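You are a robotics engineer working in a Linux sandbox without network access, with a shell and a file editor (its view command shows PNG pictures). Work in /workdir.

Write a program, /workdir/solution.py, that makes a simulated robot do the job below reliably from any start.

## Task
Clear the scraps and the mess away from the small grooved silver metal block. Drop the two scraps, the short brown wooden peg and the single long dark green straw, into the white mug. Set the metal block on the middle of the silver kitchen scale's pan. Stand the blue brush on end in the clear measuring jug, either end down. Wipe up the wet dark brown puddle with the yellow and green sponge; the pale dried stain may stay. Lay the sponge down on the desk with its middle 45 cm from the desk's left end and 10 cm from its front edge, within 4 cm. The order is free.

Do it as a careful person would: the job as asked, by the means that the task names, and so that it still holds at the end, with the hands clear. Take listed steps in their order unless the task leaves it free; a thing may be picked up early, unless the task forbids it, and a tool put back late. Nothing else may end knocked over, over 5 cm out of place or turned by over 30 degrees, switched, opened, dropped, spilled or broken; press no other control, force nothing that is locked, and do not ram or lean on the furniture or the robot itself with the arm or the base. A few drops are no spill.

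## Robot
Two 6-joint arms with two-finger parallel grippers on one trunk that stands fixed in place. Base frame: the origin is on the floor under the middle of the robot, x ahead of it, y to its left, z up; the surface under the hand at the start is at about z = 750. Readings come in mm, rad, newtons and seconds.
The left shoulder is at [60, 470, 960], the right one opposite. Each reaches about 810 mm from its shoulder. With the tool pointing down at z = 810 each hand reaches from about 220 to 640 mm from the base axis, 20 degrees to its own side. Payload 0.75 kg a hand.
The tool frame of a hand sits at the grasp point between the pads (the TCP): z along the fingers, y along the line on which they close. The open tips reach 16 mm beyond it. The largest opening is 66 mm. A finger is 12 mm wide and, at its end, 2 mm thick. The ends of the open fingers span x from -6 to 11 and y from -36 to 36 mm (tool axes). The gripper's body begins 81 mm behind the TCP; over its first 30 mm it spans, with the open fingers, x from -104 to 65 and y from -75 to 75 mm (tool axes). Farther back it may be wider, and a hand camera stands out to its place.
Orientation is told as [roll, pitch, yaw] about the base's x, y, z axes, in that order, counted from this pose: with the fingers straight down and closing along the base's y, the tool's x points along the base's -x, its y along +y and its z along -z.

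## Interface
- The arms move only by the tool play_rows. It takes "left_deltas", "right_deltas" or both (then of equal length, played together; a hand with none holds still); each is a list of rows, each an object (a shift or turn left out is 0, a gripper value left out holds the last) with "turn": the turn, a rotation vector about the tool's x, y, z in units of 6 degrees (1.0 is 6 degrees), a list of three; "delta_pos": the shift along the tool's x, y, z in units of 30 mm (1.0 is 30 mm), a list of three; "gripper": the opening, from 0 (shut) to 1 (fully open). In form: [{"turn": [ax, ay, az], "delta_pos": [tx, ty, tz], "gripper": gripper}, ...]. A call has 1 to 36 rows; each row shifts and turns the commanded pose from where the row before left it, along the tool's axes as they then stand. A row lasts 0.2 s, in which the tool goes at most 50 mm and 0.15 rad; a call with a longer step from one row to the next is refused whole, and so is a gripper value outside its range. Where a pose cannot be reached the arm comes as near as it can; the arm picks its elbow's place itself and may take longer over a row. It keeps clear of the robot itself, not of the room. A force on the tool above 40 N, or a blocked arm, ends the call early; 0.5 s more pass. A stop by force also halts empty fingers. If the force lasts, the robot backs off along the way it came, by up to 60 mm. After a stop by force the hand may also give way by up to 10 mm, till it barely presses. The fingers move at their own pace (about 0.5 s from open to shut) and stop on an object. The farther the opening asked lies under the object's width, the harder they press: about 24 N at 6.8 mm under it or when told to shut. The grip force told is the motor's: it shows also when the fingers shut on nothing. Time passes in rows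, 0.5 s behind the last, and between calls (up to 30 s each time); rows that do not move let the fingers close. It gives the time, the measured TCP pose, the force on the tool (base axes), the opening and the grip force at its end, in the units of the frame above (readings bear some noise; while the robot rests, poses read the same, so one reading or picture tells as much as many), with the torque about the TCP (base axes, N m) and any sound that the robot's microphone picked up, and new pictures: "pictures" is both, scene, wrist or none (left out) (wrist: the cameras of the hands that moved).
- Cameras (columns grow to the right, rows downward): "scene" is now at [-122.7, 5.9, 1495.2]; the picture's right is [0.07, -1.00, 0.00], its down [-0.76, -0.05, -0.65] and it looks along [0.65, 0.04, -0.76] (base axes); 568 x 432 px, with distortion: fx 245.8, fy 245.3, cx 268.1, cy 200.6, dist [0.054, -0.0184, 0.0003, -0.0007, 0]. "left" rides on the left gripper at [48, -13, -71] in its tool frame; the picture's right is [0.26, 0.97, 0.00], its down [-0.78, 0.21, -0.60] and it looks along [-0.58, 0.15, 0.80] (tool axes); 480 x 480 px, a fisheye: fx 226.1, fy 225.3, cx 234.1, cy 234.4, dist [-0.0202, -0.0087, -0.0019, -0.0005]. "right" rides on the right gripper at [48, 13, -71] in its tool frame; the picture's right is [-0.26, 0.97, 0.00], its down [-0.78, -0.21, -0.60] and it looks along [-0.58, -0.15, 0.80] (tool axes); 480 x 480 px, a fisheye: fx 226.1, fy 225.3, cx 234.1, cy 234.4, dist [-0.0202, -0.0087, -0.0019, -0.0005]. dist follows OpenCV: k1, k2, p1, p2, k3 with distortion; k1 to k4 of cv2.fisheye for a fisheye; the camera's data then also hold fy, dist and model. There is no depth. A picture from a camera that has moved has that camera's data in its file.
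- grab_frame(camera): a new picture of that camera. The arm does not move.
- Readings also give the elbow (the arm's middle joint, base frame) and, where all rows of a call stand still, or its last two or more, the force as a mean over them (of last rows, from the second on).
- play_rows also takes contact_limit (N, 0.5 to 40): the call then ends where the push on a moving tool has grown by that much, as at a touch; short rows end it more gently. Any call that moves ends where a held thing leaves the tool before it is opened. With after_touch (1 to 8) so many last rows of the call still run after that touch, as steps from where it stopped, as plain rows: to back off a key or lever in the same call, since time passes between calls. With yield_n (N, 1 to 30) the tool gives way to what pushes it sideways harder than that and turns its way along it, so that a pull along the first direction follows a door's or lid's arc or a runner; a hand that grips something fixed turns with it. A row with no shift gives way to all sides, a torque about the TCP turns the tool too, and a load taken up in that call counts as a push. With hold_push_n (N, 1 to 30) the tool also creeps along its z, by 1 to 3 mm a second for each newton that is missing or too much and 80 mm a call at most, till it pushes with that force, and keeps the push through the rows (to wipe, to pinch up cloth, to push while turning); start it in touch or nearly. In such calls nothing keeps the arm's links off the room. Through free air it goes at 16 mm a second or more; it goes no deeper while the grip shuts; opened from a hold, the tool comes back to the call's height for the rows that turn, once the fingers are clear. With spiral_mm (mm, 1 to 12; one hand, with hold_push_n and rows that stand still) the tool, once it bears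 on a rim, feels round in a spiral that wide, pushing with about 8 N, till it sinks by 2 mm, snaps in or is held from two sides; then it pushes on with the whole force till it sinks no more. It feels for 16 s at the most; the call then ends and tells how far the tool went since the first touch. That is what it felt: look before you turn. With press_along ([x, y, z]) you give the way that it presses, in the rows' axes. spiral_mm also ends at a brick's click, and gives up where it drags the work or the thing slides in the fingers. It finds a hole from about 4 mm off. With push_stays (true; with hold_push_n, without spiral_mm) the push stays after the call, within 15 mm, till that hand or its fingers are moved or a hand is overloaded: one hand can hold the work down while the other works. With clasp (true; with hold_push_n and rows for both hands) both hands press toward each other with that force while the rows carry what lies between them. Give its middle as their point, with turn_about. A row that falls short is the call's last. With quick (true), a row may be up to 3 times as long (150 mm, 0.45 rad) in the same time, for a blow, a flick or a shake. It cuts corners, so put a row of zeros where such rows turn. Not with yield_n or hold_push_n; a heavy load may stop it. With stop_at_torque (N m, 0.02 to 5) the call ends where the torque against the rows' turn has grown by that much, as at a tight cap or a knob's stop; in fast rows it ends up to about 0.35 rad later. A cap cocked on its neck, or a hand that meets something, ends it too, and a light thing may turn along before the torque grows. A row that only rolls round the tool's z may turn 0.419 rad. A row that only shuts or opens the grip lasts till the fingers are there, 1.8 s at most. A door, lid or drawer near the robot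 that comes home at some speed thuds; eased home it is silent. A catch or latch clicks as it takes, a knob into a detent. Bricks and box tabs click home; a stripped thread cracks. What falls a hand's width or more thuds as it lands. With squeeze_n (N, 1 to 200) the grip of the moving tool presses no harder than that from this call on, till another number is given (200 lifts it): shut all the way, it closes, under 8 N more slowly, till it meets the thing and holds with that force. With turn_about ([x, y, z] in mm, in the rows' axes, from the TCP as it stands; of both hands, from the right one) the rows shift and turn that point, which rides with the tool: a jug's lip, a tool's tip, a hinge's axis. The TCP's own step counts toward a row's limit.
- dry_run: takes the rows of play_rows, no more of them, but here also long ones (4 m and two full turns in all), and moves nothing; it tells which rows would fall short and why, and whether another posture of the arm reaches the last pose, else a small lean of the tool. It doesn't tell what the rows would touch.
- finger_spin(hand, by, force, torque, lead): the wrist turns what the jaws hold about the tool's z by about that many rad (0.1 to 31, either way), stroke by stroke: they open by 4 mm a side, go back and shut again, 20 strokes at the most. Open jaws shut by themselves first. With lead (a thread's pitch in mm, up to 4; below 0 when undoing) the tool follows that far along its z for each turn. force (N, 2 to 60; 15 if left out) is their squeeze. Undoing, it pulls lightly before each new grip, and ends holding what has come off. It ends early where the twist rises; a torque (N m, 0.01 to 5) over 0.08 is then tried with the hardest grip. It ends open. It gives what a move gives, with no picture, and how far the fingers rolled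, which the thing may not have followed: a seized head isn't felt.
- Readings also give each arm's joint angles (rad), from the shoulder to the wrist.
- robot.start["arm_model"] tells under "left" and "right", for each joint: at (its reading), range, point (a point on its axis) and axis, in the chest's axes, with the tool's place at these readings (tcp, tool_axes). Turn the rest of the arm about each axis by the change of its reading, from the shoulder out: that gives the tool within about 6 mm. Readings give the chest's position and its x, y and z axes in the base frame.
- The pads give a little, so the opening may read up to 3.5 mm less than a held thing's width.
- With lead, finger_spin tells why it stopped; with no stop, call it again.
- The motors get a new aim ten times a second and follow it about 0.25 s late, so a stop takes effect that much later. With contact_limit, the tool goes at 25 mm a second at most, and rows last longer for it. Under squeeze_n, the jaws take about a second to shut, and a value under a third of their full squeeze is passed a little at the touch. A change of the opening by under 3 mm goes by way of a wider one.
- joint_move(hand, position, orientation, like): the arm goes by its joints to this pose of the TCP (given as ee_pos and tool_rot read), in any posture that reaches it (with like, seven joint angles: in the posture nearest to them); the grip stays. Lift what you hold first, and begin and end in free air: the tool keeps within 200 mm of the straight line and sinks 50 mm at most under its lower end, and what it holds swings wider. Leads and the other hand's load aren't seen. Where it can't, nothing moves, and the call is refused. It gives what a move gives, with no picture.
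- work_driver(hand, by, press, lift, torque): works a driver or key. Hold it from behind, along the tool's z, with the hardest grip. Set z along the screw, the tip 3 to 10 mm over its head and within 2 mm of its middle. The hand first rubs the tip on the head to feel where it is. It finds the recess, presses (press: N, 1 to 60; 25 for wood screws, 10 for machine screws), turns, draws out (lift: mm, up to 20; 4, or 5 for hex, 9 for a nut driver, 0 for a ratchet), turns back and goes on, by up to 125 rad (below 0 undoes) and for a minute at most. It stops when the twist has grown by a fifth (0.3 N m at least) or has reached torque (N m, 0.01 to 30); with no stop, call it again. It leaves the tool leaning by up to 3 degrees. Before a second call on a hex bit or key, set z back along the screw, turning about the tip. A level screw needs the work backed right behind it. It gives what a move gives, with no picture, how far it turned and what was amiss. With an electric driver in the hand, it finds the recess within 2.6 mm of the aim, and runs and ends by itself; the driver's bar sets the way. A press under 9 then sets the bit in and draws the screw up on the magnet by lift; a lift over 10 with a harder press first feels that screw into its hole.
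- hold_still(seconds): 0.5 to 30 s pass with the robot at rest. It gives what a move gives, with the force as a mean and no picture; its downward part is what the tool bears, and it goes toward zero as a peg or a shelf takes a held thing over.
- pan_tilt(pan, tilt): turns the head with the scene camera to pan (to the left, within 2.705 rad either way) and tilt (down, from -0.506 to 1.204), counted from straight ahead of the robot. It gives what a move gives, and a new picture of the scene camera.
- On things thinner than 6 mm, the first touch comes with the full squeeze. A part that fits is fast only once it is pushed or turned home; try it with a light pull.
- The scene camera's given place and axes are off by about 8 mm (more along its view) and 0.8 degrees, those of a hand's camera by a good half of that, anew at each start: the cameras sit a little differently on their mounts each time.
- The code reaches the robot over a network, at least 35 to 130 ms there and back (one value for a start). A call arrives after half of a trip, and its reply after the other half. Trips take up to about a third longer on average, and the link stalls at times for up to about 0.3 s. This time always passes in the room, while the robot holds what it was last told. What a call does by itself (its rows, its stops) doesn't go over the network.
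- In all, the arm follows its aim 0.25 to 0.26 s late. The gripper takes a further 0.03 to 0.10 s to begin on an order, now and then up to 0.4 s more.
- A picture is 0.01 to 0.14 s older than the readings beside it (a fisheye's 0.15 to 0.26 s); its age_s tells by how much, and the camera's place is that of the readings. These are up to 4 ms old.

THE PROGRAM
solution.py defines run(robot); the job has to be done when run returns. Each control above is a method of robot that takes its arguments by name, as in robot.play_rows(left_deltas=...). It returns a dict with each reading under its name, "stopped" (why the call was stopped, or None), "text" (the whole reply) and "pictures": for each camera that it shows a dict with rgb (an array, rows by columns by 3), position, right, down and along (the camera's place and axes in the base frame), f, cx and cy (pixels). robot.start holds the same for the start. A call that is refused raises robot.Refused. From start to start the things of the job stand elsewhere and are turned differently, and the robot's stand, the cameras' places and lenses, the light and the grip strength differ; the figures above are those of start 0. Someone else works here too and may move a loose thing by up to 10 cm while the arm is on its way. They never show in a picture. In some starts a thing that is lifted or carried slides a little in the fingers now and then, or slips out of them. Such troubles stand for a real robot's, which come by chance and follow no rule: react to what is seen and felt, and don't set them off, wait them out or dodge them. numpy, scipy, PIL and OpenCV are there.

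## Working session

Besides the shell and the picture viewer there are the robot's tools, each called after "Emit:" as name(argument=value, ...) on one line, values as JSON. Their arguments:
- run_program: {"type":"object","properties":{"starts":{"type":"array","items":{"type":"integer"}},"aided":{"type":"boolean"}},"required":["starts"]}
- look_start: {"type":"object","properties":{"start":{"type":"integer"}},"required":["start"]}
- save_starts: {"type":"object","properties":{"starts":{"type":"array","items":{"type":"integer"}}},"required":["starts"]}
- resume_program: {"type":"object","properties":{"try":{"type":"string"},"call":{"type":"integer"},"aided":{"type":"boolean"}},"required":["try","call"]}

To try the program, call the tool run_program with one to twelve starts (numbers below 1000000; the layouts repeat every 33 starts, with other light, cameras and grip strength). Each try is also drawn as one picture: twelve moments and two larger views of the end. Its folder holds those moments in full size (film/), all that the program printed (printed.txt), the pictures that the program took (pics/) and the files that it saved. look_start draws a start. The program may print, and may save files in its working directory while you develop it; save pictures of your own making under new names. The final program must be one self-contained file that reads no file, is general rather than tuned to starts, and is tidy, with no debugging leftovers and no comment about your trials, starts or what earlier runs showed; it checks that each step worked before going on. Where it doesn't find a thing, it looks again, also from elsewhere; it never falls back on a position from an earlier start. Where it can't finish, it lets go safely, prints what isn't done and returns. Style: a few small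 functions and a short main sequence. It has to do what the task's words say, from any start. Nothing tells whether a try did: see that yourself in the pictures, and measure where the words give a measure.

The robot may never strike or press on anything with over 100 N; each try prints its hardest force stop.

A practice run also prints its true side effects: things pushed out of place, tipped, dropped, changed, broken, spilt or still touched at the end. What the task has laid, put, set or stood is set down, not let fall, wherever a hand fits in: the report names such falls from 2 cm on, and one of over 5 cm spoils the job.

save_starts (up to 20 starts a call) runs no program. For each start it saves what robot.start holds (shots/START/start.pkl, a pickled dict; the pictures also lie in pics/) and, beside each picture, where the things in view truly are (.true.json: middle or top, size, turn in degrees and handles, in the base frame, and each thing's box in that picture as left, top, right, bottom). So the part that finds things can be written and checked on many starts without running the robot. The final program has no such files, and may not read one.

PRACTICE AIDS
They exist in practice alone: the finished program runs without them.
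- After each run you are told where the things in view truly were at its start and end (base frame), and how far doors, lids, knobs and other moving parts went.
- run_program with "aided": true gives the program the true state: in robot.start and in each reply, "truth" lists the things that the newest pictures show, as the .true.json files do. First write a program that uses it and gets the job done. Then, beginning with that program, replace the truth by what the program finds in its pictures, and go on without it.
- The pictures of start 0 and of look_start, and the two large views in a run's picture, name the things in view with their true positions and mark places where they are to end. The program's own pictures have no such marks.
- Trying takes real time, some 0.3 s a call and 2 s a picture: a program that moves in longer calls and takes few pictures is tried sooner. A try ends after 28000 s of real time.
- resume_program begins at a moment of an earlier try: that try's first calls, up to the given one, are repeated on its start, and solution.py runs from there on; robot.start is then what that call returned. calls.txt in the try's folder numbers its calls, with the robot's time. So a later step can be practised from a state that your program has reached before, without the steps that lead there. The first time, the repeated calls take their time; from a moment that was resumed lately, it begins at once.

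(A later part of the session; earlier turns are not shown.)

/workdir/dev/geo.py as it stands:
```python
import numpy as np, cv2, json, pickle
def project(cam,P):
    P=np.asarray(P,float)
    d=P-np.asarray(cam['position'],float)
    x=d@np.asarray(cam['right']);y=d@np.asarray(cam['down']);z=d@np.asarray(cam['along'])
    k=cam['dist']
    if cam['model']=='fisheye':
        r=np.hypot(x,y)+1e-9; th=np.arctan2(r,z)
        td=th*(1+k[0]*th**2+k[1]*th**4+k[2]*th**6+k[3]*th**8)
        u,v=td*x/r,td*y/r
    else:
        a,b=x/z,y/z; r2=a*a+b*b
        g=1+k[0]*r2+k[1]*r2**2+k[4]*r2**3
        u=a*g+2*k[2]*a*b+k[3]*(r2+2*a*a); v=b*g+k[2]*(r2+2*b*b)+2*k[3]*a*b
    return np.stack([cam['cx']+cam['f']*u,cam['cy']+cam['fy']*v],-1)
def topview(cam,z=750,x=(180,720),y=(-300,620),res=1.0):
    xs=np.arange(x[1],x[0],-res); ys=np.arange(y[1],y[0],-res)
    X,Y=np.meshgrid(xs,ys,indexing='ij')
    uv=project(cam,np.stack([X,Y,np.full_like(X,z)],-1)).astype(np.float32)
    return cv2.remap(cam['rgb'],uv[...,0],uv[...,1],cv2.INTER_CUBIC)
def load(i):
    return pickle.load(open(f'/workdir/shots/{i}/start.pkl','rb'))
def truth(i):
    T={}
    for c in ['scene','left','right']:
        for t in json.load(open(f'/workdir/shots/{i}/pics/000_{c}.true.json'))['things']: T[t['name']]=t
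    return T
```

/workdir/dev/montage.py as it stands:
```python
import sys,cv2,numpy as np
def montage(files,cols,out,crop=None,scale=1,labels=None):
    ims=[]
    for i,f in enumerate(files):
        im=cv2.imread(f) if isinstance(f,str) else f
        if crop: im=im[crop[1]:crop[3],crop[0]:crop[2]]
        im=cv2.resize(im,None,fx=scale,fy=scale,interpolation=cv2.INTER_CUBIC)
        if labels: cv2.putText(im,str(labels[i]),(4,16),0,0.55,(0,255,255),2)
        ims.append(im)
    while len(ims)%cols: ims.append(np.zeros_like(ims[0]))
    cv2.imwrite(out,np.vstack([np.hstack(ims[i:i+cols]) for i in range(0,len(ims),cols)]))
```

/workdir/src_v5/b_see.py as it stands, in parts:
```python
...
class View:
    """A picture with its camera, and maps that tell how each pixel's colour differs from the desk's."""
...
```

```bash
cd /workdir; sed -n 1,290p src/d_job.py
```

```text
# ---------------------------------------------------------------- knowing where things are

# Upright posts that cover each thing: (along, across, radius, height).
POSTS = {
    "block": [(0, 0, 26, 20)],
    "peg": [(x, 0, 6, 9) for x in range(-20, 21, 10)],
    "straw": [(x, 0, 5, 6) for x in range(-60, 61, 12)],
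    "sponge": [(x, y, 22, 32) for x in (-27, 0, 27) for y in (-12, 12)],
    "brush": [(x, 0, 15, 30) for x in range(-115, 90, 20)] + [(102, 0, 26, 40)],
    "scale": [(x, y, 30, 18) for x in range(-85, 86, 34) for y in range(-60, 61, 30)],
    "mug": [(0, 0, 41, 95), (0, 0, 70, 85)],
    "jug": [(0, 0, 64, 145), (0, 0, 90, 135)],
    "standing brush": [(70, 0, 45, 245)],
}
FIXTURES = ("scale", "mug", "jug", "desk's corner")


def placed(points, thing):
    """Points of a thing's own frame in the base frame."""
    return np.array(points, float) @ turn_about_z(thing.angle).T + thing.at


def moved(thing, shift):
    return thing._replace(at=thing.at + shift)


def pan_middle(scale):
    """The pan lies behind the scale's display and keys."""
    return scale.at + 18 * heading(wrap(scale.angle, 180)) + 18 * UP


def sponge_goal(corner):
    return placed([100, -450, 0], corner)


class Room:
    """The robot's arms, and what it knows of the things on the desk, as the head camera tells their places."""

    def __init__(self, robot):
        self.robot = robot
        self.left, self.right = Arm(robot, "left"), Arm(robot, "right")
        self.things, self.wet = {}, NOTHING
        self.dropped, self.wiped = set(), False

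    def head_view(self, pan=0.3, tilt=0.92):
        return View(self.robot.pan_tilt(pan=pan, tilt=tilt)["pictures"]["scene"])

    def survey(self):
        """Looks the desk over."""
        view = self.head_view()
        found = {name: find(view, model) for name, model in MODELS.items()}
        found.update({name: found[name] or self.things.get(name) for name in FIXTURES})
        if found["scale"] and not found["block"]:
            found["block"] = find(view, BLOCK_ON_PAN, pan_middle(found["scale"]), 75)
        if found["jug"] and (standing := find(view, BRUSH_IN_JUG, found["jug"].at, 30)):
            found.update({"standing brush": standing, "brush": None})
        self.things = {name: thing for name, thing in found.items() if thing}
        self.wet = max(self.wet, wet_places(view), key=len)

    def other_views(self):
        yield self.head_view(0.6, 0.8)
        yield self.head_view(0.0, 1.05)
        for arm, place in ((self.left, (320, 400)), (self.left, (420, 180)), (self.right, (340, -130))):
            arm.travel([*place, DESK + 270, bearing(place - arm.shoulder[:2]) + 150, 0, 0], self.posts())
            view = arm.look()
            arm.travel(arm.rest, self.posts())
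            yield view

    def need(self, name):
        """The thing as last seen; if the survey missed it, it is looked for from elsewhere."""
        if name not in self.things:
            thing = next(filter(None, (find(view, MODELS[name]) for view in self.other_views())), None)
            if thing is None:
                raise Setback(f"the {name} is nowhere to be seen")
            self.things[name] = thing
        return self.things[name]

    def inset(self, place):
        """How far a place lies from the desk's front edge and its left end."""
        corner = self.need("desk's corner").at
        return min(place[0] - corner[0], corner[1] - place[1])

    def posts(self, *ignored):
        posts = [(*placed([x, y, 0], thing)[:2], radius, thing.at[2] + height) for name, thing in self.things.items()
                 if name not in ignored for x, y, radius, height in POSTS.get(name, [])]
        return np.array(posts + [(0, 0, 1, 0)], float)


def sight(arm, model, expected, limit, depth=0):
    """The thing as the hand's camera shows it, no farther than limit from where it is expected."""
    thing = find(arm.look(), model, expected.at, limit + 60, expected.angle, depth)
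    if thing is None or gap(thing.at, expected.at) > limit or abs(thing.angle - expected.angle) > 30:
        raise Setback(f"the {arm.side} hand's camera does not show the thing where it was")
    return thing


# ---------------------------------------------------------------- picking up and setting down

Hold = namedtuple("Hold", [
    "spots", "turns",  # where along a thing it may be held, and at which turns to it
    "leans", "rolls",  # the wanted, least and most lean, and the rolls with which the hand may come in
    "opening", "squeeze", "widths",  # how far the fingers open, how hard they squeeze, and how wide they may then stay
    "tips",  # how far they rise from the desk before they shut
    "body"])  # points that outline it
HOLDS = {
    "block": Hold([0], grid(range(0, 360, 90), [-20, -10, 0, 10, 20]).sum(1), (0, -20, 25), [0], 60, FULL_SQUEEZE, (33, 42), 3,
                  grid([-19, 19], [-19, 19], [0, 20])),
    "peg": Hold([0, -8, 8], [0, 180], (0, -20, 30), [0], 28, FULL_SQUEEZE, (4, 12), 0, grid([-25, 0, 25], [0], [4])),
    "straw": Hold([-30, 30, -40, 40, -50, 50], [0, 180], (-15, -25, 25), [0], 26, FULL_SQUEEZE, (2, 10), 0,
                  grid([-61, -30, 0, 30, 61], [0], [3])),
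    "sponge": Hold([0], [0, 180], (0, -20, 20), [-28, 28], OPEN, 10, (28, 52), 12, grid([-45, 0, 45], [-30, 30], [0, 32])),
    "brush": Hold([-70], [0], (15, -20, 25), [0], 42, FULL_SQUEEZE, (19, 29), 4,
                  [(x, 0, np.interp(x, [-125, -65, 20, 100], [15, 18, 27, 36])) for x in range(-125, 120, 12)] + [(125, 0, 21)]),
}
Grasp = namedtuple("Grasp", "spot turn lean roll")
FINGER_TIPS = np.array([2.5, 0.0, 16.0])
HIGH_LOOK, LOW_LOOK = 115, 48  # how high the finger tips hover
DRAWING_PUSH = {"block": 2, "sponge": 5}  # newtons
STROKES = 5  # to and fro, in each lane of the wiping


def grasp_pose(thing, grasp):
    """The pose with the finger tips down on both sides of the thing."""
    return pose_with(FINGER_TIPS, placed([grasp.spot, 0, 0], thing), thing.angle + grasp.turn, grasp.lean)


def way_in(thing, grasp):
    """The poses by which the open fingers get astride the thing, down to about 16 mm above its foot.

    The sponge is nearly as wide as they open, and a finger that catches its edge rolls it over. So the hand
    is rolled: its lower finger comes down well beside the sponge, and shoves it along while the other one follows.
    """
    pose = grasp_pose(thing, grasp)
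    if grasp.roll == 0:
        return [raised(pose, 36), raised(pose, 16)]
    side = -np.sign(grasp.roll)
    tip, outward = FINGER_TIPS + [0, side * OPEN / 2, 0], side * heading(pose[3] + 90)
    return [pose_with(tip, thing.at + aside * outward + height * UP, pose[3], grasp.lean, roll)
            for aside, height, roll in ((47, 60, grasp.roll), (47, 26, grasp.roll), (47, 20, grasp.roll), (21, 20, grasp.roll), (6, 20, 0))]


def plan_grasp(room, arm, name, shift=0):
    """A long thing is best held with its longer end toward the tool's +x, so that it can be turned upright."""
    hold, thing = HOLDS[name], moved(room.need(name), shift)
    wanted, least, most = hold.leans
    options = []
    for grasp in map(Grasp._make, grid(hold.spots, hold.turns, np.arange(least, most + 1, 5), hold.rolls)):
        way = way_in(thing, grasp)
        backward = name == "straw" and grasp.spot * np.cos(np.radians(grasp.turn)) < 0
        overhang = max(45 - room.inset(way[-1]), 0) if grasp.roll else 0
        cost = (0.3 * abs(grasp.lean - (-wanted if backward else wanted)) + 15 * backward + 0.2 * abs(grasp.spot)
                + 0.4 * abs(wrap(grasp.turn, 90)) + 0.02 * abs(arm.swivel(way[-1])) + 3 * overhang)
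        poses = [raised(way[-1], -16), raised(grasp_pose(thing, grasp), 130), *subdivided(way[1:], 30, 10)]
        options.append((cost, poses, grasp))
    return arm.choose(options, hand_points(hold.opening), room.posts(name))


def sight_close(room, arm, name, expected, limit):
    on_pan = name == "block" and room.things[name].at[2] > DESK + 9
    model = BLOCK_ON_PAN if on_pan else BRUSH_HANDLE if name == "brush" else MODELS[name]
    return sight(arm, model, expected, limit, depth=2 if name in ("block", "sponge") else 0)


def hover_over(room, arm, name, grasp):
    """Brings the open fingers to just above their grasp, by the hand's camera; gives the thing as the arm reads it.

    The hand leans otherwise than it reads, so the thing seems to drift as the hand comes down; that drift is carried on.
    """
    thing = moved(room.things[name], arm.offset())
    arm.travel(raised(grasp_pose(thing, grasp), 140), room.posts())
    seen = []
    for height, limit, tolerance in ((HIGH_LOOK, 50, 16), (LOW_LOOK, 25, 7)):
        for _ in range(3):
            arm.settle(raised(grasp_pose(thing, grasp), height))
            thing = sight_close(room, arm, name, thing, limit)
            if gap(grasp_pose(thing, grasp), arm.position) < tolerance:
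                break
        seen.append(grasp_pose(thing, grasp)[:3] * [1, 1, 0])
    return moved(thing, (seen[1] - seen[0]) * (LOW_LOOK - MODELS[name].height) / (HIGH_LOOK - LOW_LOOK))


def get_astride(room, arm, name, grasp):
    """Lowers the open fingers till they touch down on both sides of the thing; gives it as the arm reads it."""
    thing = hover_over(room, arm, name, grasp)
    arm.grip(HOLDS[name].opening)
    high, low, *shoving = way_in(thing, grasp)
    arm.ease(high)
    arm.ease(low)
    if shoving:
        arm.touch_down(2)
        arm.rise(20)
        for pose in [raised(pose, arm.aim[2] - shoving[0][2]) for pose in subdivided(shoving, 7, 4)]:
            arm.ease(pose)
    arm.touch_down(4)
    return moved(thing, (arm.position - grasp_pose(thing, grasp)[:3]) * UP)


def pick(room, arm, name):
    hold, grasp = HOLDS[name], arm.within_limits(plan_grasp(room, arm, name)).detail
    arm.release()
    thing = get_astride(room, arm, name, grasp)
    load = (placed(hold.body, thing) - raised(arm.aim, hold.tips)[:3]) @ tool_axes(arm.aim)
    arm.held, arm.load = name, load - [0, load[:, 1].mean(), 0]
    arm.rise(hold.tips)
    arm.picked_at = arm.aim
    arm.grip(0, hold.squeeze)
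    if not (hold.widths[0] < arm.opening < hold.widths[1] and arm.holds()):
        arm.release(hold.opening)
        raise Setback(f"the fingers missed the {name}")
    arm.offsets.append((thing.at - room.things.pop(name).at)[:2])


def plan_set_down(room, arm, places, cost=lambda place: 0):
    """The hand drifts toward the shoulder as it rises, so the fingers are best opened across that line."""
    middle = arm.load.mean(0)
    rise = -((arm.load - middle) @ tool_axes(arm.picked_at).T)[:, 2].min()
    options = []
    for place in places:
        for swivel in range(-160, 161, 20):
            pose = pose_with(middle, place + rise * UP, bearing(place - arm.shoulder) + swivel, arm.picked_at[4])
            options.append((cost(place) + 0.4 * abs(wrap(swivel, 180)) + 0.02 * abs(swivel), [pose, raised(pose, 100)], None))
    plan = arm.choose(options, arm.shape(), room.posts(*["scale"] * int(places[0][2] > DESK + 9)))
    return shifted(arm.within_limits(plan).poses[0], arm.offset())


def touch_with_load(room, arm, pose):
    """Lowers what the hand holds till it stands; a soft thing is hardly pressed."""
    arm.travel(raised(pose, 60), room.posts())
    arm.settle(raised(pose, 32))
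    arm.ease(raised(pose, 14))
    arm.touch_down(2 if arm.held == "sponge" else 4)


def sponge_share(view):
    return np.maximum(view.maps["green"], view.maps["yellow"]).mean()


def leave_sponge(arm):
    """The sponge may stay wedged between the open fingers; then the desk pushes it flat again."""
    for _ in range(3):
        arm.rise(4)
        arm.release()
        share = sponge_share(arm.look())
        arm.go(raised(arm.aim, 65), step=10)
        if sponge_share(arm.look()) < 0.7 * share:
            return
        arm.ease(raised(arm.aim, -45))
        arm.touch_down(4)
    raise Setback("the sponge sticks between the fingers")


def set_down(room, arm, pose):
    touch_with_load(room, arm, pose)
    if arm.held == "sponge":
        leave_sponge(arm)
    else:
        arm.release(min(arm.opening + 28, OPEN))
        arm.go(raised(arm.aim, 80), step=10)


def plan_drawing(room, arm, name):
    """How the shut fingers can best draw a flat thing to where there is room to grasp it."""
    thing, options = room.need(name), []
    for shift in np.vstack([circle(45, count=12), circle(75, count=12)]):
        body = placed(HOLDS[name].body, moved(thing, shift))
        space = min(clearance(body, room.posts(name)), *map(room.inset, body), 10)
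        cost = 50 - plan_grasp(room, arm, name, shift).merit + 5 * (10 - space) + 0.3 * np.linalg.norm(shift)
        for turn, lean in grid(range(0, 360, 20), [-20, 0, 20]):
            grasp = Grasp(0, turn, lean, 0)
            pose = raised(grasp_pose(thing, grasp), MODELS[name].height - 5)
            options.append((0.3 * cost + 0.2 * abs(lean), [pose, shifted(pose, shift)], (grasp, shift)))
    return arm.choose(options, OPEN_HAND, room.posts(name))


def draw_clear(room, arm, name, grasp, shift):
    pose = grasp_pose(hover_over(room, arm, name, grasp), grasp)
    arm.grip(0)
    arm.ease(raised(pose, MODELS[name].height + 8))
    arm.touch_down(DRAWING_PUSH[name])
    arm.press(DRAWING_PUSH[name], arm.way([arm.aim, shifted(arm.aim, shift)], 5))
    arm.go(raised(arm.aim, 60), step=20)


def make_room(room, name):
    """Draws a flat thing away from its neighbours while neither hand can get at it well."""
    for _ in range(2):
        arm, merit = max(((arm, plan_grasp(room, arm, name).merit) for arm in (room.left, room.right)), key=lambda pair: pair[1])
        if merit > -12 or (drawing := plan_drawing(room, arm, name)).merit <= merit + 10:
            return
        draw_clear(room, arm, name, *drawing.detail)
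```

```bash
cd /workdir; sed -n 290,540p src/d_job.py; cat dev/hook.py; cat dev/build.sh; ls dev; ls
```

```text
        draw_clear(room, arm, name, *drawing.detail)
        arm.travel(arm.rest, room.posts())
        room.survey()


def fetch(room, arm, name):
    """Picks a thing up; if this arm can't get at it well, the other one first brings it to a free place between them."""
    if name in DRAWING_PUSH:
        make_room(room, name)
    other = room.left if arm is room.right else room.right
    if plan_grasp(room, arm, name).merit < min(plan_grasp(room, other, name).merit - 15, 10):
        front = room.need("desk's corner").at[0]
        places = grid(front + np.arange(50, 200, 20), np.arange(-100, 200, 20), [DESK])
        pick(room, other, name)
        set_down(room, other, plan_set_down(room, other, places, lambda place: 0.4 * max(gap(place, arm.shoulder), 540)))
        other.travel(other.rest, room.posts())
        room.survey()
    pick(room, arm, name)


def put_back(room, arm):
    if arm.holds():
        set_down(room, arm, arm.picked_at)


# ---------------------------------------------------------------- the steps

def weigh_block(room):
    room.need("scale")
    fetch(room, room.right, "block")
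    set_down(room, room.right, plan_set_down(room, room.right, [pan_middle(room.need("scale"))]))


def block_is_weighed(room):
    block, scale = room.things.get("block"), room.things.get("scale")
    return bool(block and scale) and np.linalg.norm(block.at - pan_middle(scale)) < 15


def plan_upright(room, arm, place, headroom):
    """The pose in which the long thing in the hand hangs nearly upright, with its far end at the place.

    The hand is best turned across the head camera's view, where it hides nothing.
    """
    near, far = sorted(arm.load[[0, -1]], key=np.linalg.norm)
    along = far - near
    side, droop = np.sign(along[0]), np.degrees(np.arctan2(along[2], abs(along[0])))
    options = []
    for slope, angle in grid([76, 82, 89], range(-180, 180, 10)):
        pose = pose_with(far, place, angle, side * (slope - droop))
        cost = 0.1 * abs(wrap(angle + 90 * (side - 1) + 75)) + 0.5 * abs(slope - 82)
        options.append((cost, [pose, raised(pose, headroom)], None))
    return arm.within_limits(arm.choose(options, hand_points(arm.opening), room.posts())).poses[0]


def find_rim(room, arm):
    """Looks down into the mug, and follows it if it has been moved; gives the mug as the arm reads it."""
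    mug = moved(room.need("mug"), arm.offset())
    for _ in range(3):
        pose = pose_with(np.array([45.0, 0, 105]), mug.at + RIM * UP, bearing(mug.at - arm.shoulder))
        arm.travel(raised(pose, 25), room.posts())
        arm.settle(pose)
        expected, mug = mug, sight(arm, MUG_FROM_ABOVE, mug, 130, depth=3)
        if gap(mug.at, expected.at) < 30:
            break
    arm.settle(pose_with(np.array([20.0, 0, 55]), mug.at + RIM * UP, *arm.aim[3:]))
    return sight(arm, MUG_FROM_CLOSE, mug, 25, depth=2)


def drop_in_mug(room, name):
    arm = room.left
    room.need("mug")
    fetch(room, arm, name)
    rim = find_rim(room, arm).at + RIM * UP
    if name == "straw":
        pose = plan_upright(room, arm, rim - 50 * UP, 110)
        arm.travel(raised(pose, 110), room.posts())
        arm.settle(raised(pose, 70))
    else:
        pose = pose_with(arm.load.mean(0), rim - 6 * UP, *arm.aim[3:])
        arm.settle(raised(pose, 22))
    arm.ease(pose)
    if not arm.holds():
        raise Setback(f"the {name} has left the fingers")
    arm.release(26)
    room.dropped.add(name)
    arm.go(raised(arm.aim, 100), step=20)


def is_in_mug(room, name):
    return name in room.dropped and name not in room.things


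def fetch_sponge(room):
    """Picks the sponge up; gives the pose that lays it in its place."""
    goal = sponge_goal(room.need("desk's corner"))
    fetch(room, room.left, "sponge")
    return plan_set_down(room, room.left, [goal])


def strokes_over(wet, angle):
    """Where the sponge's middle goes, lane by lane to and fro, to cover the wet places with its length at that angle."""
    axes = turn_about_z(angle)
    along, across, _ = (wet @ axes).T
    count = int(np.ceil((np.ptp(along) + 1) / 64))
    middle, way = (along.min() + along.max()) / 2, []
    for lane in middle + (np.arange(count) - (count - 1) / 2) * np.ptp(along) / count:
        inside = across[abs(along - lane) < 33]
        if len(inside):
            spare = max(50 - np.ptp(inside), 20) / 2
            way += [axes @ [lane, end, DESK] for end in (inside.min() - spare, inside.max() + spare)] * STROKES
    return way


def wipe(room, arm):
    """Presses the sponge down a little and rubs it over the main cluster of wet places."""
    wet = room.wet[np.linalg.norm(room.wet - room.wet[len(room.wet) // 2], axis=1) < 150]
    sole = arm.load[::2].mean(0)
    options = []
    for angle in range(-180, 180, 15):
        poses = [pose_with(sole, place, angle, arm.picked_at[4]) for place in strokes_over(wet, angle)]
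        ends = poses[::2 * STROKES] + poses[1::2 * STROKES]
        options.append((2 * len(ends) + 0.02 * abs(arm.swivel(poses[0])), ends, poses))
    plan = arm.within_limits(arm.choose(options, arm.shape(), room.posts()))
    poses = [shifted(pose, arm.offset()) for pose in plan.detail]
    touch_with_load(room, arm, poses[0])
    arm.press(2, arm.way([arm.aim] + [arm.unwound(raised(pose, arm.aim[2] - pose[2])) for pose in poses], 8))
    room.wiped, room.wet = True, NOTHING


def wipe_puddle(room):
    """Wipes till the head camera shows the desk dry, and lays the sponge in its place."""
    if len(room.wet) == 0:
        room.wet = next(filter(len, map(wet_places, room.other_views())), NOTHING)
    if len(room.wet) == 0:
        raise Setback("the puddle is nowhere to be seen")
    arm, pose = room.left, fetch_sponge(room)
    for _ in range(3):
        if len(room.wet):
            wipe(room, arm)
            arm.travel(raised(pose, 60), room.posts())
            room.wet = wet_places(room.head_view())
    set_down(room, arm, pose)


def lay_sponge(room):
    set_down(room, room.left, fetch_sponge(room))


def desk_is_dry(room):
    return room.wiped and len(room.wet) == 0


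def sponge_is_laid(room):
    sponge, corner = room.things.get("sponge"), room.things.get("desk's corner")
    return bool(sponge and corner) and gap(sponge.at, sponge_goal(corner)) < 22


def centre_over_jug(room, arm, pose, limit):
    """Shifts the hand till the head camera shows the brush's head on the jug's axis; gives the pose that does it.

    The hand comes in from above and from the shoulder's side each time, so that the joints' friction always tells alike.
    """
    for _ in range(5):
        arm.go(shifted(pose, 50 * UP - 18 * heading(bearing(arm.to_wrist(pose)))))
        arm.ease(pose)
        view = room.head_view()
        points = arm.position + arm.load @ arm.axes.T
        jug = find(view, MODELS["jug"], room.things["jug"].at, limit)
        head = find(view, hanging_brush(points[-9:-1] - points[-1]), points[-1], 80)
        if not jug or not head:
            raise Setback("the head camera does not show both the jug and the brush")
        room.things["jug"] = jug
        miss = (jug.at - head.at) * [1, 1, 0]
        pose = np.array([*(arm.position + miss)[:2], *pose[2:]])
        if np.linalg.norm(miss) < 10:
            return pose
    raise Setback("the brush does not get over the jug")


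def stand_brush(room):
    arm = room.left
    room.need("jug")
    fetch(room, arm, "brush")
    pose = shifted(plan_upright(room, arm, room.need("jug").at + 4 * UP, 175), arm.offset())
    arm.travel([*raised(pose, 80)[:4], 0, 0], room.posts())
    arm.travel(raised(pose, 200), room.posts())
    pose = raised(centre_over_jug(room, arm, raised(pose, 170), 130), -170)
    arm.ease(raised(pose, 110))
    if not find(room.head_view(), MODELS["jug"], room.things["jug"].at, 8):
        raise Setback("the brush has caught on the jug")
    arm.ease(raised(pose, 60))
    arm.ease(raised(pose, 22))
    arm.touch_down(4)
    arm.release()
    arm.go(shifted(arm.aim, -110 * arm.aim_axes[:, 2]), step=10)


def brush_stands(room):
    return "standing brush" in room.things


STEPS = [
    (weigh_block, block_is_weighed, "the block is not on the middle of the scale's pan"),
    (partial(drop_in_mug, name="peg"), partial(is_in_mug, name="peg"), "the peg is not in the mug"),
    (partial(drop_in_mug, name="straw"), partial(is_in_mug, name="straw"), "the straw is not in the mug"),
    (wipe_puddle, desk_is_dry, "the puddle is not wiped up"),
    (lay_sponge, sponge_is_laid, "the sponge is not in its place"),
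    (stand_brush, brush_stands, "the brush does not stand in the jug"),
]


def attempt(action, *arguments):
    """Tells whether an action went through without a setback."""
    try:
        action(*arguments)
    except Setback as setback:
        print(setback)
        return False
    return True


def recover(room):
    """Sets down whatever the hands hold, takes them out of the head camera's way and looks the desk over."""
    for arm in (room.left, room.right):
        any(attempt(put_back, room, arm) for _ in range(3))
        if arm.held:
            attempt(arm.release)
        if not any(attempt(arm.travel, arm.rest, room.posts()) for _ in range(3)):
            attempt(arm.unfold)
    room.survey()


def see_to(room, step, is_done, tries):
    """Does a step, and again if need be, till the pictures show that it has worked."""
    for _ in range(tries):
        if not is_done(room):
            attempt(step, room)
            recover(room)


def run(robot):
    room = Room(robot)
    recover(room)
    for tries in (4, 2):
        for step, is_done, _ in STEPS:
            see_to(room, step, is_done, tries)
    undone = [fault for _, is_done, fault in STEPS if not is_done(room)]
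    print("Not done: " + "; ".join(undone) if undone else "All done.")


# ---- development hooks
import pickle, os, time as _time
np.set_printoptions(precision=1, suppress=True, linewidth=200)
LOG = []
NOTES = []
def note(*a):
    NOTES.append(" ".join(str(round(float(x), 2)) if isinstance(x, (float, np.floating)) else str(x) for x in a))
class Spy:
    n = 0
    def __init__(s, robot):
        s.r = robot; s.start = robot.start; s.Refused = robot.Refused; LOG.append(("start", {}, robot.start))
    def __getattr__(s, name):
        def call(**k):
            r = getattr(s.r, name)(**k); Spy.n += 1; LOG.append((name, k, r))
            if r.get("stopped"): note(f"#{s.n} STOP", r["stopped"][:150])
            for key in r:
                if "out of reach" in key: note(f"#{s.n} SHORT", key[:5], r[key])
                if "leant" in key: note(f"#{s.n} LEANT", key)
            for line in r["text"].split("\n"):
                if "sound" in line.lower() or "heard" in line.lower(): note(f"#{s.n} SOUND", line[:150])
            return r
        return call
_NAMES = {id(m): n for n, m in MODELS.items()}
_NAMES.update({id(v): k for k, v in list(globals().items()) if isinstance(v, Model)})
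_find = find
def find(view, model, near=None, *a, **k):
    f = _find(view, model._replace(least=-9), near, *a, **k)
    name = _NAMES.get(id(model), "hanging")
    ok = f.score >= model.least
    note(f"   #{Spy.n}", "wfind" if view.close else "sfind", name, "" if ok else "NONE", f.at, f.angle, f.score, *(("d", f.at[:2] - near[:2]) if near is not None else ()))
    return f if ok else None
def _wrap(owner, name, after):
    get, put = (owner.get, owner.__setitem__) if isinstance(owner, dict) else (lambda n: getattr(owner, n), lambda n, v: setattr(owner, n, v))
    old = get(name)
    def new(*a, **k):
        r = old(*a, **k); after(r, *a, **k); return r
    put(name, new)
_G = globals()
_wrap(Arm, "touch_down", lambda r, arm, *a: note(f"#{Spy.n} touch", arm.side, arm.position, "load low", float((arm.position + np.vstack([FINGER_TIPS, arm.load]) @ arm.axes.T)[:, 2].min())))
_wrap(Arm, "choose", lambda r, arm, o, shape, posts: note("   plan", arm.side, r.merit, r.poses[0], "room", float(min(clearance(carried(shape, p), posts) for p in r.poses)), np.array(r.detail) if isinstance(r.detail, Grasp) else ""))
_wrap(Room, "survey", lambda r, room: note(f"#{Spy.n} SURVEY t", LOG[-1][2]["t"], sorted(set(room.things) - set(FIXTURES)), "wet", len(room.wet), *(("block off", room.things["block"].at - pan_middle(room.things["scale"])) if "block" in room.things and room.things["block"].at[2] > 760 else ()), *(("sponge off", (room.things["sponge"].at - sponge_goal(room.things["desk's corner"]))[:2]) if room.wiped and "sponge" in room.things else ())))
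_wrap(_G, "pick", lambda r, room, arm, name: note(f"#{Spy.n} PICKED", name, arm.side, "w", arm.opening, arm.squeeze, "offset", arm.offsets[-1]))
_wrap(_G, "wet_places", lambda r, view: note(f"   #{Spy.n} wet", len(r), *((r.min(0)[:2], r.max(0)[:2]) if len(r) else ())))
_wrap(_G, "sponge_share", lambda r, view: note(f"   #{Spy.n} share", float(r) * 100))
_run = run
def run(robot):
    spy = Spy(robot)
    import builtins
    globals()["print"] = lambda *a: (note("PRINT", f"#{spy.n}", *a), builtins.print(f"#{spy.n}", *a))
    t = _time.process_time()
    try:
        _run(spy)
    finally:
        note("cpu", _time.process_time() - t)
        pickle.dump(LOG, open("log.pkl", "wb")); open("notes.txt", "w").write("\n".join(NOTES) + "\n")
#!/bin/sh
# build.sh [extra files]: src + extras -> solution.py
cd /workdir; cat src/*.py "$@" > solution.py; python -m py_compile solution.py && wc -l solution.py
align.py
align2.py
base.py
build.sh
chk1.py
chk10.py
chk2.py
chk3.py
chk4.py
chk5.py
chk6.py
chk7.py
chk8.py
chk9.py
crop.py
exp1.py
exp2.py
exp3.py
exp4.py
exp5.py
exp6.py
f.sh
fake.py
geo.py
hook.py
kin.py
lib.py
montage.py
n.sh
pics.py
poses.pkl
ref.pkl
s.sh
show.py
sol.py
t_edge.py
t_f2.py
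t_f3.py
t_false.py
t_lat.py
t_peg.py
t_plan.py
t_plan2.py
t_reach.py
t_scene.py
t_up.py
t_up2.py
t_wrist.py
x1.py
x2.py
x3.py
x4.py
x5.py
x6.py
x7.py
__pycache__
dev
pics
runs
shots
solution.py
src
src_v1
src_v2
src_v3
src_v4
src_v5
start0
view
```

```bash
cd /workdir; cat dev/x7.py; cat dev/lib.py; cat dev/pics.py; cat dev/crop.py; ls runs | tail -30; ls runs/030_109
```

```text
import builtins
def _run(robot):
    room = Room(robot); recover(room); arm = room.left
    home = room.things["sponge"].at
    def sponge():
        fetch(room, arm, "sponge")
        print("held", arm.opening)
        set_down(room, arm, plan_set_down(room, arm, [home]))
    def brush():
        fetch(room, arm, "brush"); arm.look()
        pose = shifted(plan_upright(room, arm, room.need("jug").at + 4 * UP, 175), arm.offset())
        arm.travel([*raised(pose, 80)[:4], 0, 0], room.posts())
        arm.travel(raised(pose, 215), room.posts())
        for d in ([0, 0, 185], [-30, 25, 185], [20, -30, 175]):
            arm.settle(shifted(pose, d)); arm.look(); print("look", arm.aim)
        room.head_view()
    attempt(sponge); recover(room)
    attempt(brush); pickle.dump(arm.load, open("load.pkl", "wb"))
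import glob,sys,os,pickle,time
os.chdir('/workdir'); sys.path.insert(0,'/workdir/dev')
import geo
from montage import montage
for f in sorted(glob.glob('/workdir/src/*.py')): exec(compile(open(f).read(),f,'exec'))
np.set_printoptions(precision=1,suppress=True,linewidth=220)
NAMES={'straw':'long drinking straw','peg':'dowel','block':'aluminium offcut','sponge':'sponge','scale':'kitchen scale pan','brush':'dish brush','mug':'mug','jug':'measuring jug'}
def true_pose(T,name):
    if name=='puddle': return np.array(T['desk front strip']['top'])-[340,-450,0]+[280,280,0],0
    if name=='corner': return np.array(T['desk front strip']['top'])-[340,-450,0]+[210,500,0],0
    t=T[NAMES[name]]; c=np.array(t.get('centre',t.get('top')),float); a=t.get('yaw',0)
    if name in('straw','peg'): a+=90
    if name=='scale': c=c-[18,0,0]; a=0
    if name=='mug': c=c-19*heading(a)
    if name=='jug': c=c-14.5*heading(a)
    if name=='sponge':
        k=np.array(t['corners']); d=k[1]-k[0]; a=bearing(d)+(0 if np.hypot(*d[:2])>75 else 90)
    return c,a
import sys,pickle,numpy as np,glob,cv2
sys.path.insert(0,'/workdir/dev')
from montage import montage
# pics.py run:call,call run:call ... 
ims=[];lab=[]
for a in sys.argv[1:]:
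    d,c=a.split(':'); L=pickle.load(open(glob.glob(f'/workdir/runs/{d}')[0]+'/log.pkl','rb'))
    for i in c.split(','):
        for n,p in L[int(i)][2]['pictures'].items():
            im=p['rgb'][...,::-1].copy()
            if n=='scene': im=cv2.resize(im[50:290,150:390],(480,480),interpolation=cv2.INTER_CUBIC)
            ims.append(im); lab.append(d.split('_')[-1]+':'+i)
montage(ims,min(3,len(ims)),'/workdir/view/m.png',labels=lab)
import sys,pickle,numpy as np,glob,cv2
sys.path.insert(0,'/workdir/dev')
from montage import montage
# crop.py x0,y0,size run:call,call ...
x0,y0,s=map(int,sys.argv[1].split(','))
ims=[];lab=[]
for a in sys.argv[2:]:
    d,c=a.split(':'); L=pickle.load(open(glob.glob(f'/workdir/runs/{d}')[0]+'/log.pkl','rb'))
    for i in c.split(','):
        for n,p in L[int(i)][2]['pictures'].items():
            im=p['rgb'][...,::-1].copy()
            if n=='scene': im=cv2.resize(im[y0:y0+s,x0:x0+s],(480,480),interpolation=cv2.INTER_CUBIC)
            ims.append(im); lab.append(d.split('_')[-1]+':'+i)
montage(ims,min(3,len(ims)),'/workdir/view/m.png',labels=lab)
019_start20
020_start20
020_start22
020_start3
021_start16
021_start22
021_start3
021_start8
022_start16
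023_start16
024_start16
024_start22
024_start3
024_start8
025_start3
026_start22
027_start20
028_start102
028_start107
028_start108
028_start109
028_start114
028_start121
029_start108
029_start109
030_start102
030_start108
030_start109
030_start114
030_start140ls: cannot access 'runs/030_109': No such file or directory
```

```bash
cd /workdir; ls runs/030_start109 runs/030_start109/*/ | head -40; for s in 102 108 109 114 140; do echo == $s; grep -a "look\|PICKED brush" runs/030_start$s/notes.txt; done; python - <<'E'
import pickle
L=pickle.load(open('/workdir/runs/030_start109/log.pkl','rb'))
print([ (i,n) for i,(n,k,r) in enumerate(L) if r.get('pictures')])
r=L[84][2]
print(r.keys()); print(r['truth'])
E
```

```text
runs/030_start109:
calls.txt
film
film.png
load.pkl
log.pkl
notes.txt
pics
printed.txt
solution.py

runs/030_start109/film/:
00_0s.png
01_8s.png
02_32s.png
03_42s.png
04_53s.png
05_66s.png
06_84s.png
07_98s.png
08_108s.png
09_120s.png
10_148s.png
11_152s.png

runs/030_start109/pics/:
000_left.json
000_left.png
000_right.json
000_right.png
000_scene.json
000_scene.png
004_scene.json
004_scene.png
010_left.json
010_left.png
014_left.json
014_left.png
017_left.json
017_left.png
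== 102
#56 PICKED brush left w 23.9 21.7 offset [ -3.9 -25.8]
PRINT #64 look [ 619.9   76.9 1146.6  120.   -75.4    0. ]
PRINT #67 look [ 603.1   96.4 1114.5  120.   -75.4    0. ]
PRINT #70 look [ 606.    66.8 1154.2  120.   -75.4    0. ]
== 108
#72 PICKED brush left w 23.9 33.3 offset [ 0.7 -5.2]
PRINT #80 look [ 576.    92.2 1137.5  100.   -80.7    0. ]
PRINT #83 look [ 544.   119.5 1122.1  100.   -80.7    0. ]
PRINT #86 look [ 574.5   77.6 1142.   100.   -80.7    0. ]
== 109
#77 PICKED brush left w 23.8 33.0 offset [-4.8 -9.7]
PRINT #84 look [ 539.4   62.3 1143.9  100.   -75.4    0. ]
PRINT #87 look [ 511.7   89.6 1121.3  100.   -75.4    0. ]
PRINT #90 look [ 548.8   45.3 1138.5  100.   -75.4    0. ]
== 114
#71 PICKED brush left w 24.0 29.0 offset [  2.4 -10.3]
PRINT #79 look [ 572.6   98.7 1150.6  100.   -75.4    0. ]
PRINT #82 look [ 553.9  127.  1116.3  100.   -75.4    0. ]
PRINT #85 look [ 565.8   87.7 1147.6  100.   -75.4    0. ]
== 140
#71 PICKED brush left w 23.8 33.4 offset [  4.7 -17.2]
PRINT #78 look [ 497.5  103.2 1148.5   90.   -81.     0. ]
PRINT #81 look [ 468.1  129.8 1125.2   90.   -81.     0. ]
PRINT #84 look [ 514.1   79.5 1134.7   90.   -81.     0. ]
[(0, 'start'), (3, 'pan_tilt'), (8, 'grab_frame'), (11, 'grab_frame'), (14, 'grab_frame'), (54, 'grab_frame'), (56, 'grab_frame'), (59, 'pan_tilt'), (64, 'grab_frame'), (67, 'grab_frame'), (78, 'grab_frame'), (84, 'grab_frame'), (87, 'grab_frame'), (90, 'grab_frame'), (91, 'pan_tilt')]
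dict_keys(['stopped', 'text', 'taken', 'truth', 'pictures'])
[{'name': 'dowel', 'centre': [414.0, 25.0, 754.0], 'size': [9.0, 9.0, 49.0], 'yaw': -90.0, 'tilt': 90, 'foot_top_z': [749.0, 760.0]}, {'name': 'mug', 'centre': [471.0, 235.0, 797.0], 'size': [116.0, 78.0, 95.0], 'yaw': 13.0, 'tilt': 0, 'foot_top_z': [750.0, 845.0], 'handles': [[524.0, 247.0, 805.0]]}, {'name': 'long drinking straw', 'centre': [369.0, 218.0, 753.0], 'size': [6.0, 6.0, 123.0], 'yaw': 20.0, 'tilt': 90, 'foot_top_z': [749.0, 757.0]}, {'name': 'aluminium offcut', 'centre': [405.0, 95.0, 760.0], 'size': [38.0, 38.0, 20.0], 'yaw': -45.0, 'tilt': 0, 'foot_top_z': [750.0, 770.0]}, {'name': 'kitchen scale pan', 'top': [448.0, -110.0, 768.0], 'size': [146.0, 140.0], 'yaw': -90.0}, {'name': 'dish brush', 'centre': [537.0, 60.0, 1067.0], 'size': [250.0, 50.0, 39.0], 'yaw': -159.0, 'tilt': 91, 'foot_top_z': [940.0, 1193.0], 'handles': [[542.0, 56.0, 1132.0]]}, {'name': 'measuring jug', 'centre': [553.0, 68.0, 822.0], 'size': [173.0, 120.0, 145.0], 'yaw': 6.0, 'tilt': 0, 'foot_top_z': [750.0, 895.0], 'handles': [[632.0, 76.0, 830.0]]}, {'name': 'sponge', 'centre': [419.0, 419.0, 766.0], 'corners': [[466.0, 447.0, 753.0], [376.0, 452.0, 767.0], [373.0, 392.0, 779.0], [463.0, 387.0, 753.0]], 'top_z': 782.0}, {'name': 'desk front strip', 'top': [390.0, -450.0, 750.0], 'size': [1120.0, 240.0], 'yaw': -90.0}, {'name': 'dial', 'centre': [590.0, 250.0, 798.0], 'moves': 'turns', 'axis': [0.0, 0.0, -1.0], 'pivot': [590.0, 250.0, 789.0], 'now': 0.0, 'shut_open': [0.0, 355.0]}, {'name': 'kitchen timer', 'centre': [590.0, 250.0, 767.0], 'size': [62.0, 62.0, 34.0], 'yaw': -90.0, 'tilt': 0, 'foot_top_z': [750.0, 784.0]}, {'name': 'kitchen scale tare button', 'centre': [344.0, -165.0, 769.0], 'handles': [[344.0, -165.0, 771.0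]], 'moves': 'slides', 'axis': [0.0, 0.0, -1.0], 'now': -0.0, 'shut_open': [0.0, 2.0]}, {'name': 'kitchen scale', 'centre': [430.0, -110.0, 759.0], 'size': [170.0, 220.0, 18.0], 'yaw': -90.0, 'tilt': 0, 'foot_top_z': [750.0, 768.0]}, {'name': 'control key', 'centre': [555.0, -368.0, 770.0], 'handles': [[555.0, -368.0, 772.0]], 'moves': 'slides', 'axis': [0.0, 0.0, -1.0], 'now': -0.0, 'shut_open': [0.0, 3.0]}, {'name': 'function key', 'centre': [564.0, -392.0, 770.0], 'handles': [[564.0, -392.0, 772.0]], 'moves': 'slides', 'axis': [0.0, 0.0, -1.0], 'now': -0.0, 'shut_open': [0.0, 3.0]}]
```

```bash
cd /workdir; cat > dev/t_jug.py <<'E'
from lib import *
CASES={102:(64,67,70),108:(80,83,86),109:(84,87,90),114:(79,82,85),140:(78,81,84)}
ims=[];lab=[]
for s,cs in CASES.items():
    L=pickle.load(open(f'runs/030_start{s}/log.pkl','rb'))
    for c in cs[::2]:
        r=L[c][2]; v=View(r['pictures']['left'])
        ims.append(v.camera['rgb'][...,::-1].copy()); lab.append(f'{s}:{c}')
montage(ims[2:8],3,'view/m.png',labels=lab[2:8])
E
python dev/t_jug.py
```

```text
(no output)
```

View /workdir/view/m.png

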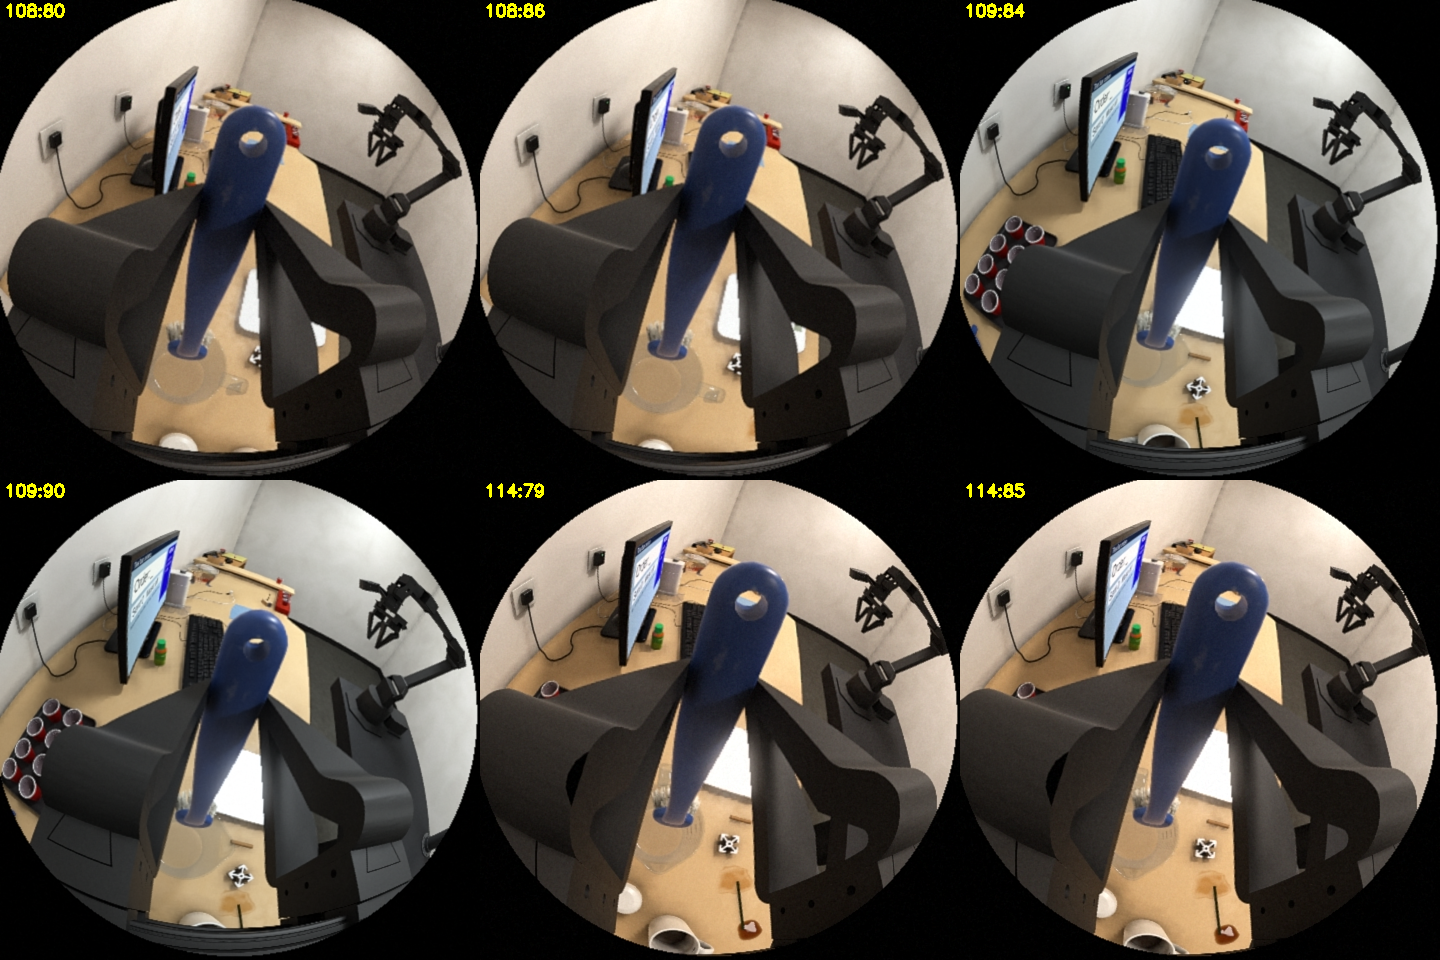

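```bash
cd /workdir; cat > dev/t_jug.py <<'E'
from lib import *
CASES={102:(64,67,70),108:(80,83,86),109:(84,87,90),114:(79,82,85),140:(78,81,84)}
ims=[];lab=[]
for s,cs in CASES.items():
    L=pickle.load(open(f'runs/030_start{s}/log.pkl','rb'))
    for c in cs[::2]:
        r=L[c][2]; v=View(r['pictures']['left'])
        im=v.camera['rgb'][...,::-1].copy()
        ims.append(cv2.resize(im[290:450,115:275],(360,360),interpolation=cv2.INTER_CUBIC)); lab.append(f'{s}:{c}')
        h=v.maps['cool'][290:450,115:275]
        ims.append(cv2.resize(np.dstack([np.clip((h+0.1)*255/0.4,0,255).astype(np.uint8)]*3),(360,360),interpolation=cv2.INTER_CUBIC)); lab.append('cool')
montage(ims,4,'view/m.png',labels=lab)
E
python dev/t_jug.py
```

```text
(no output)
```

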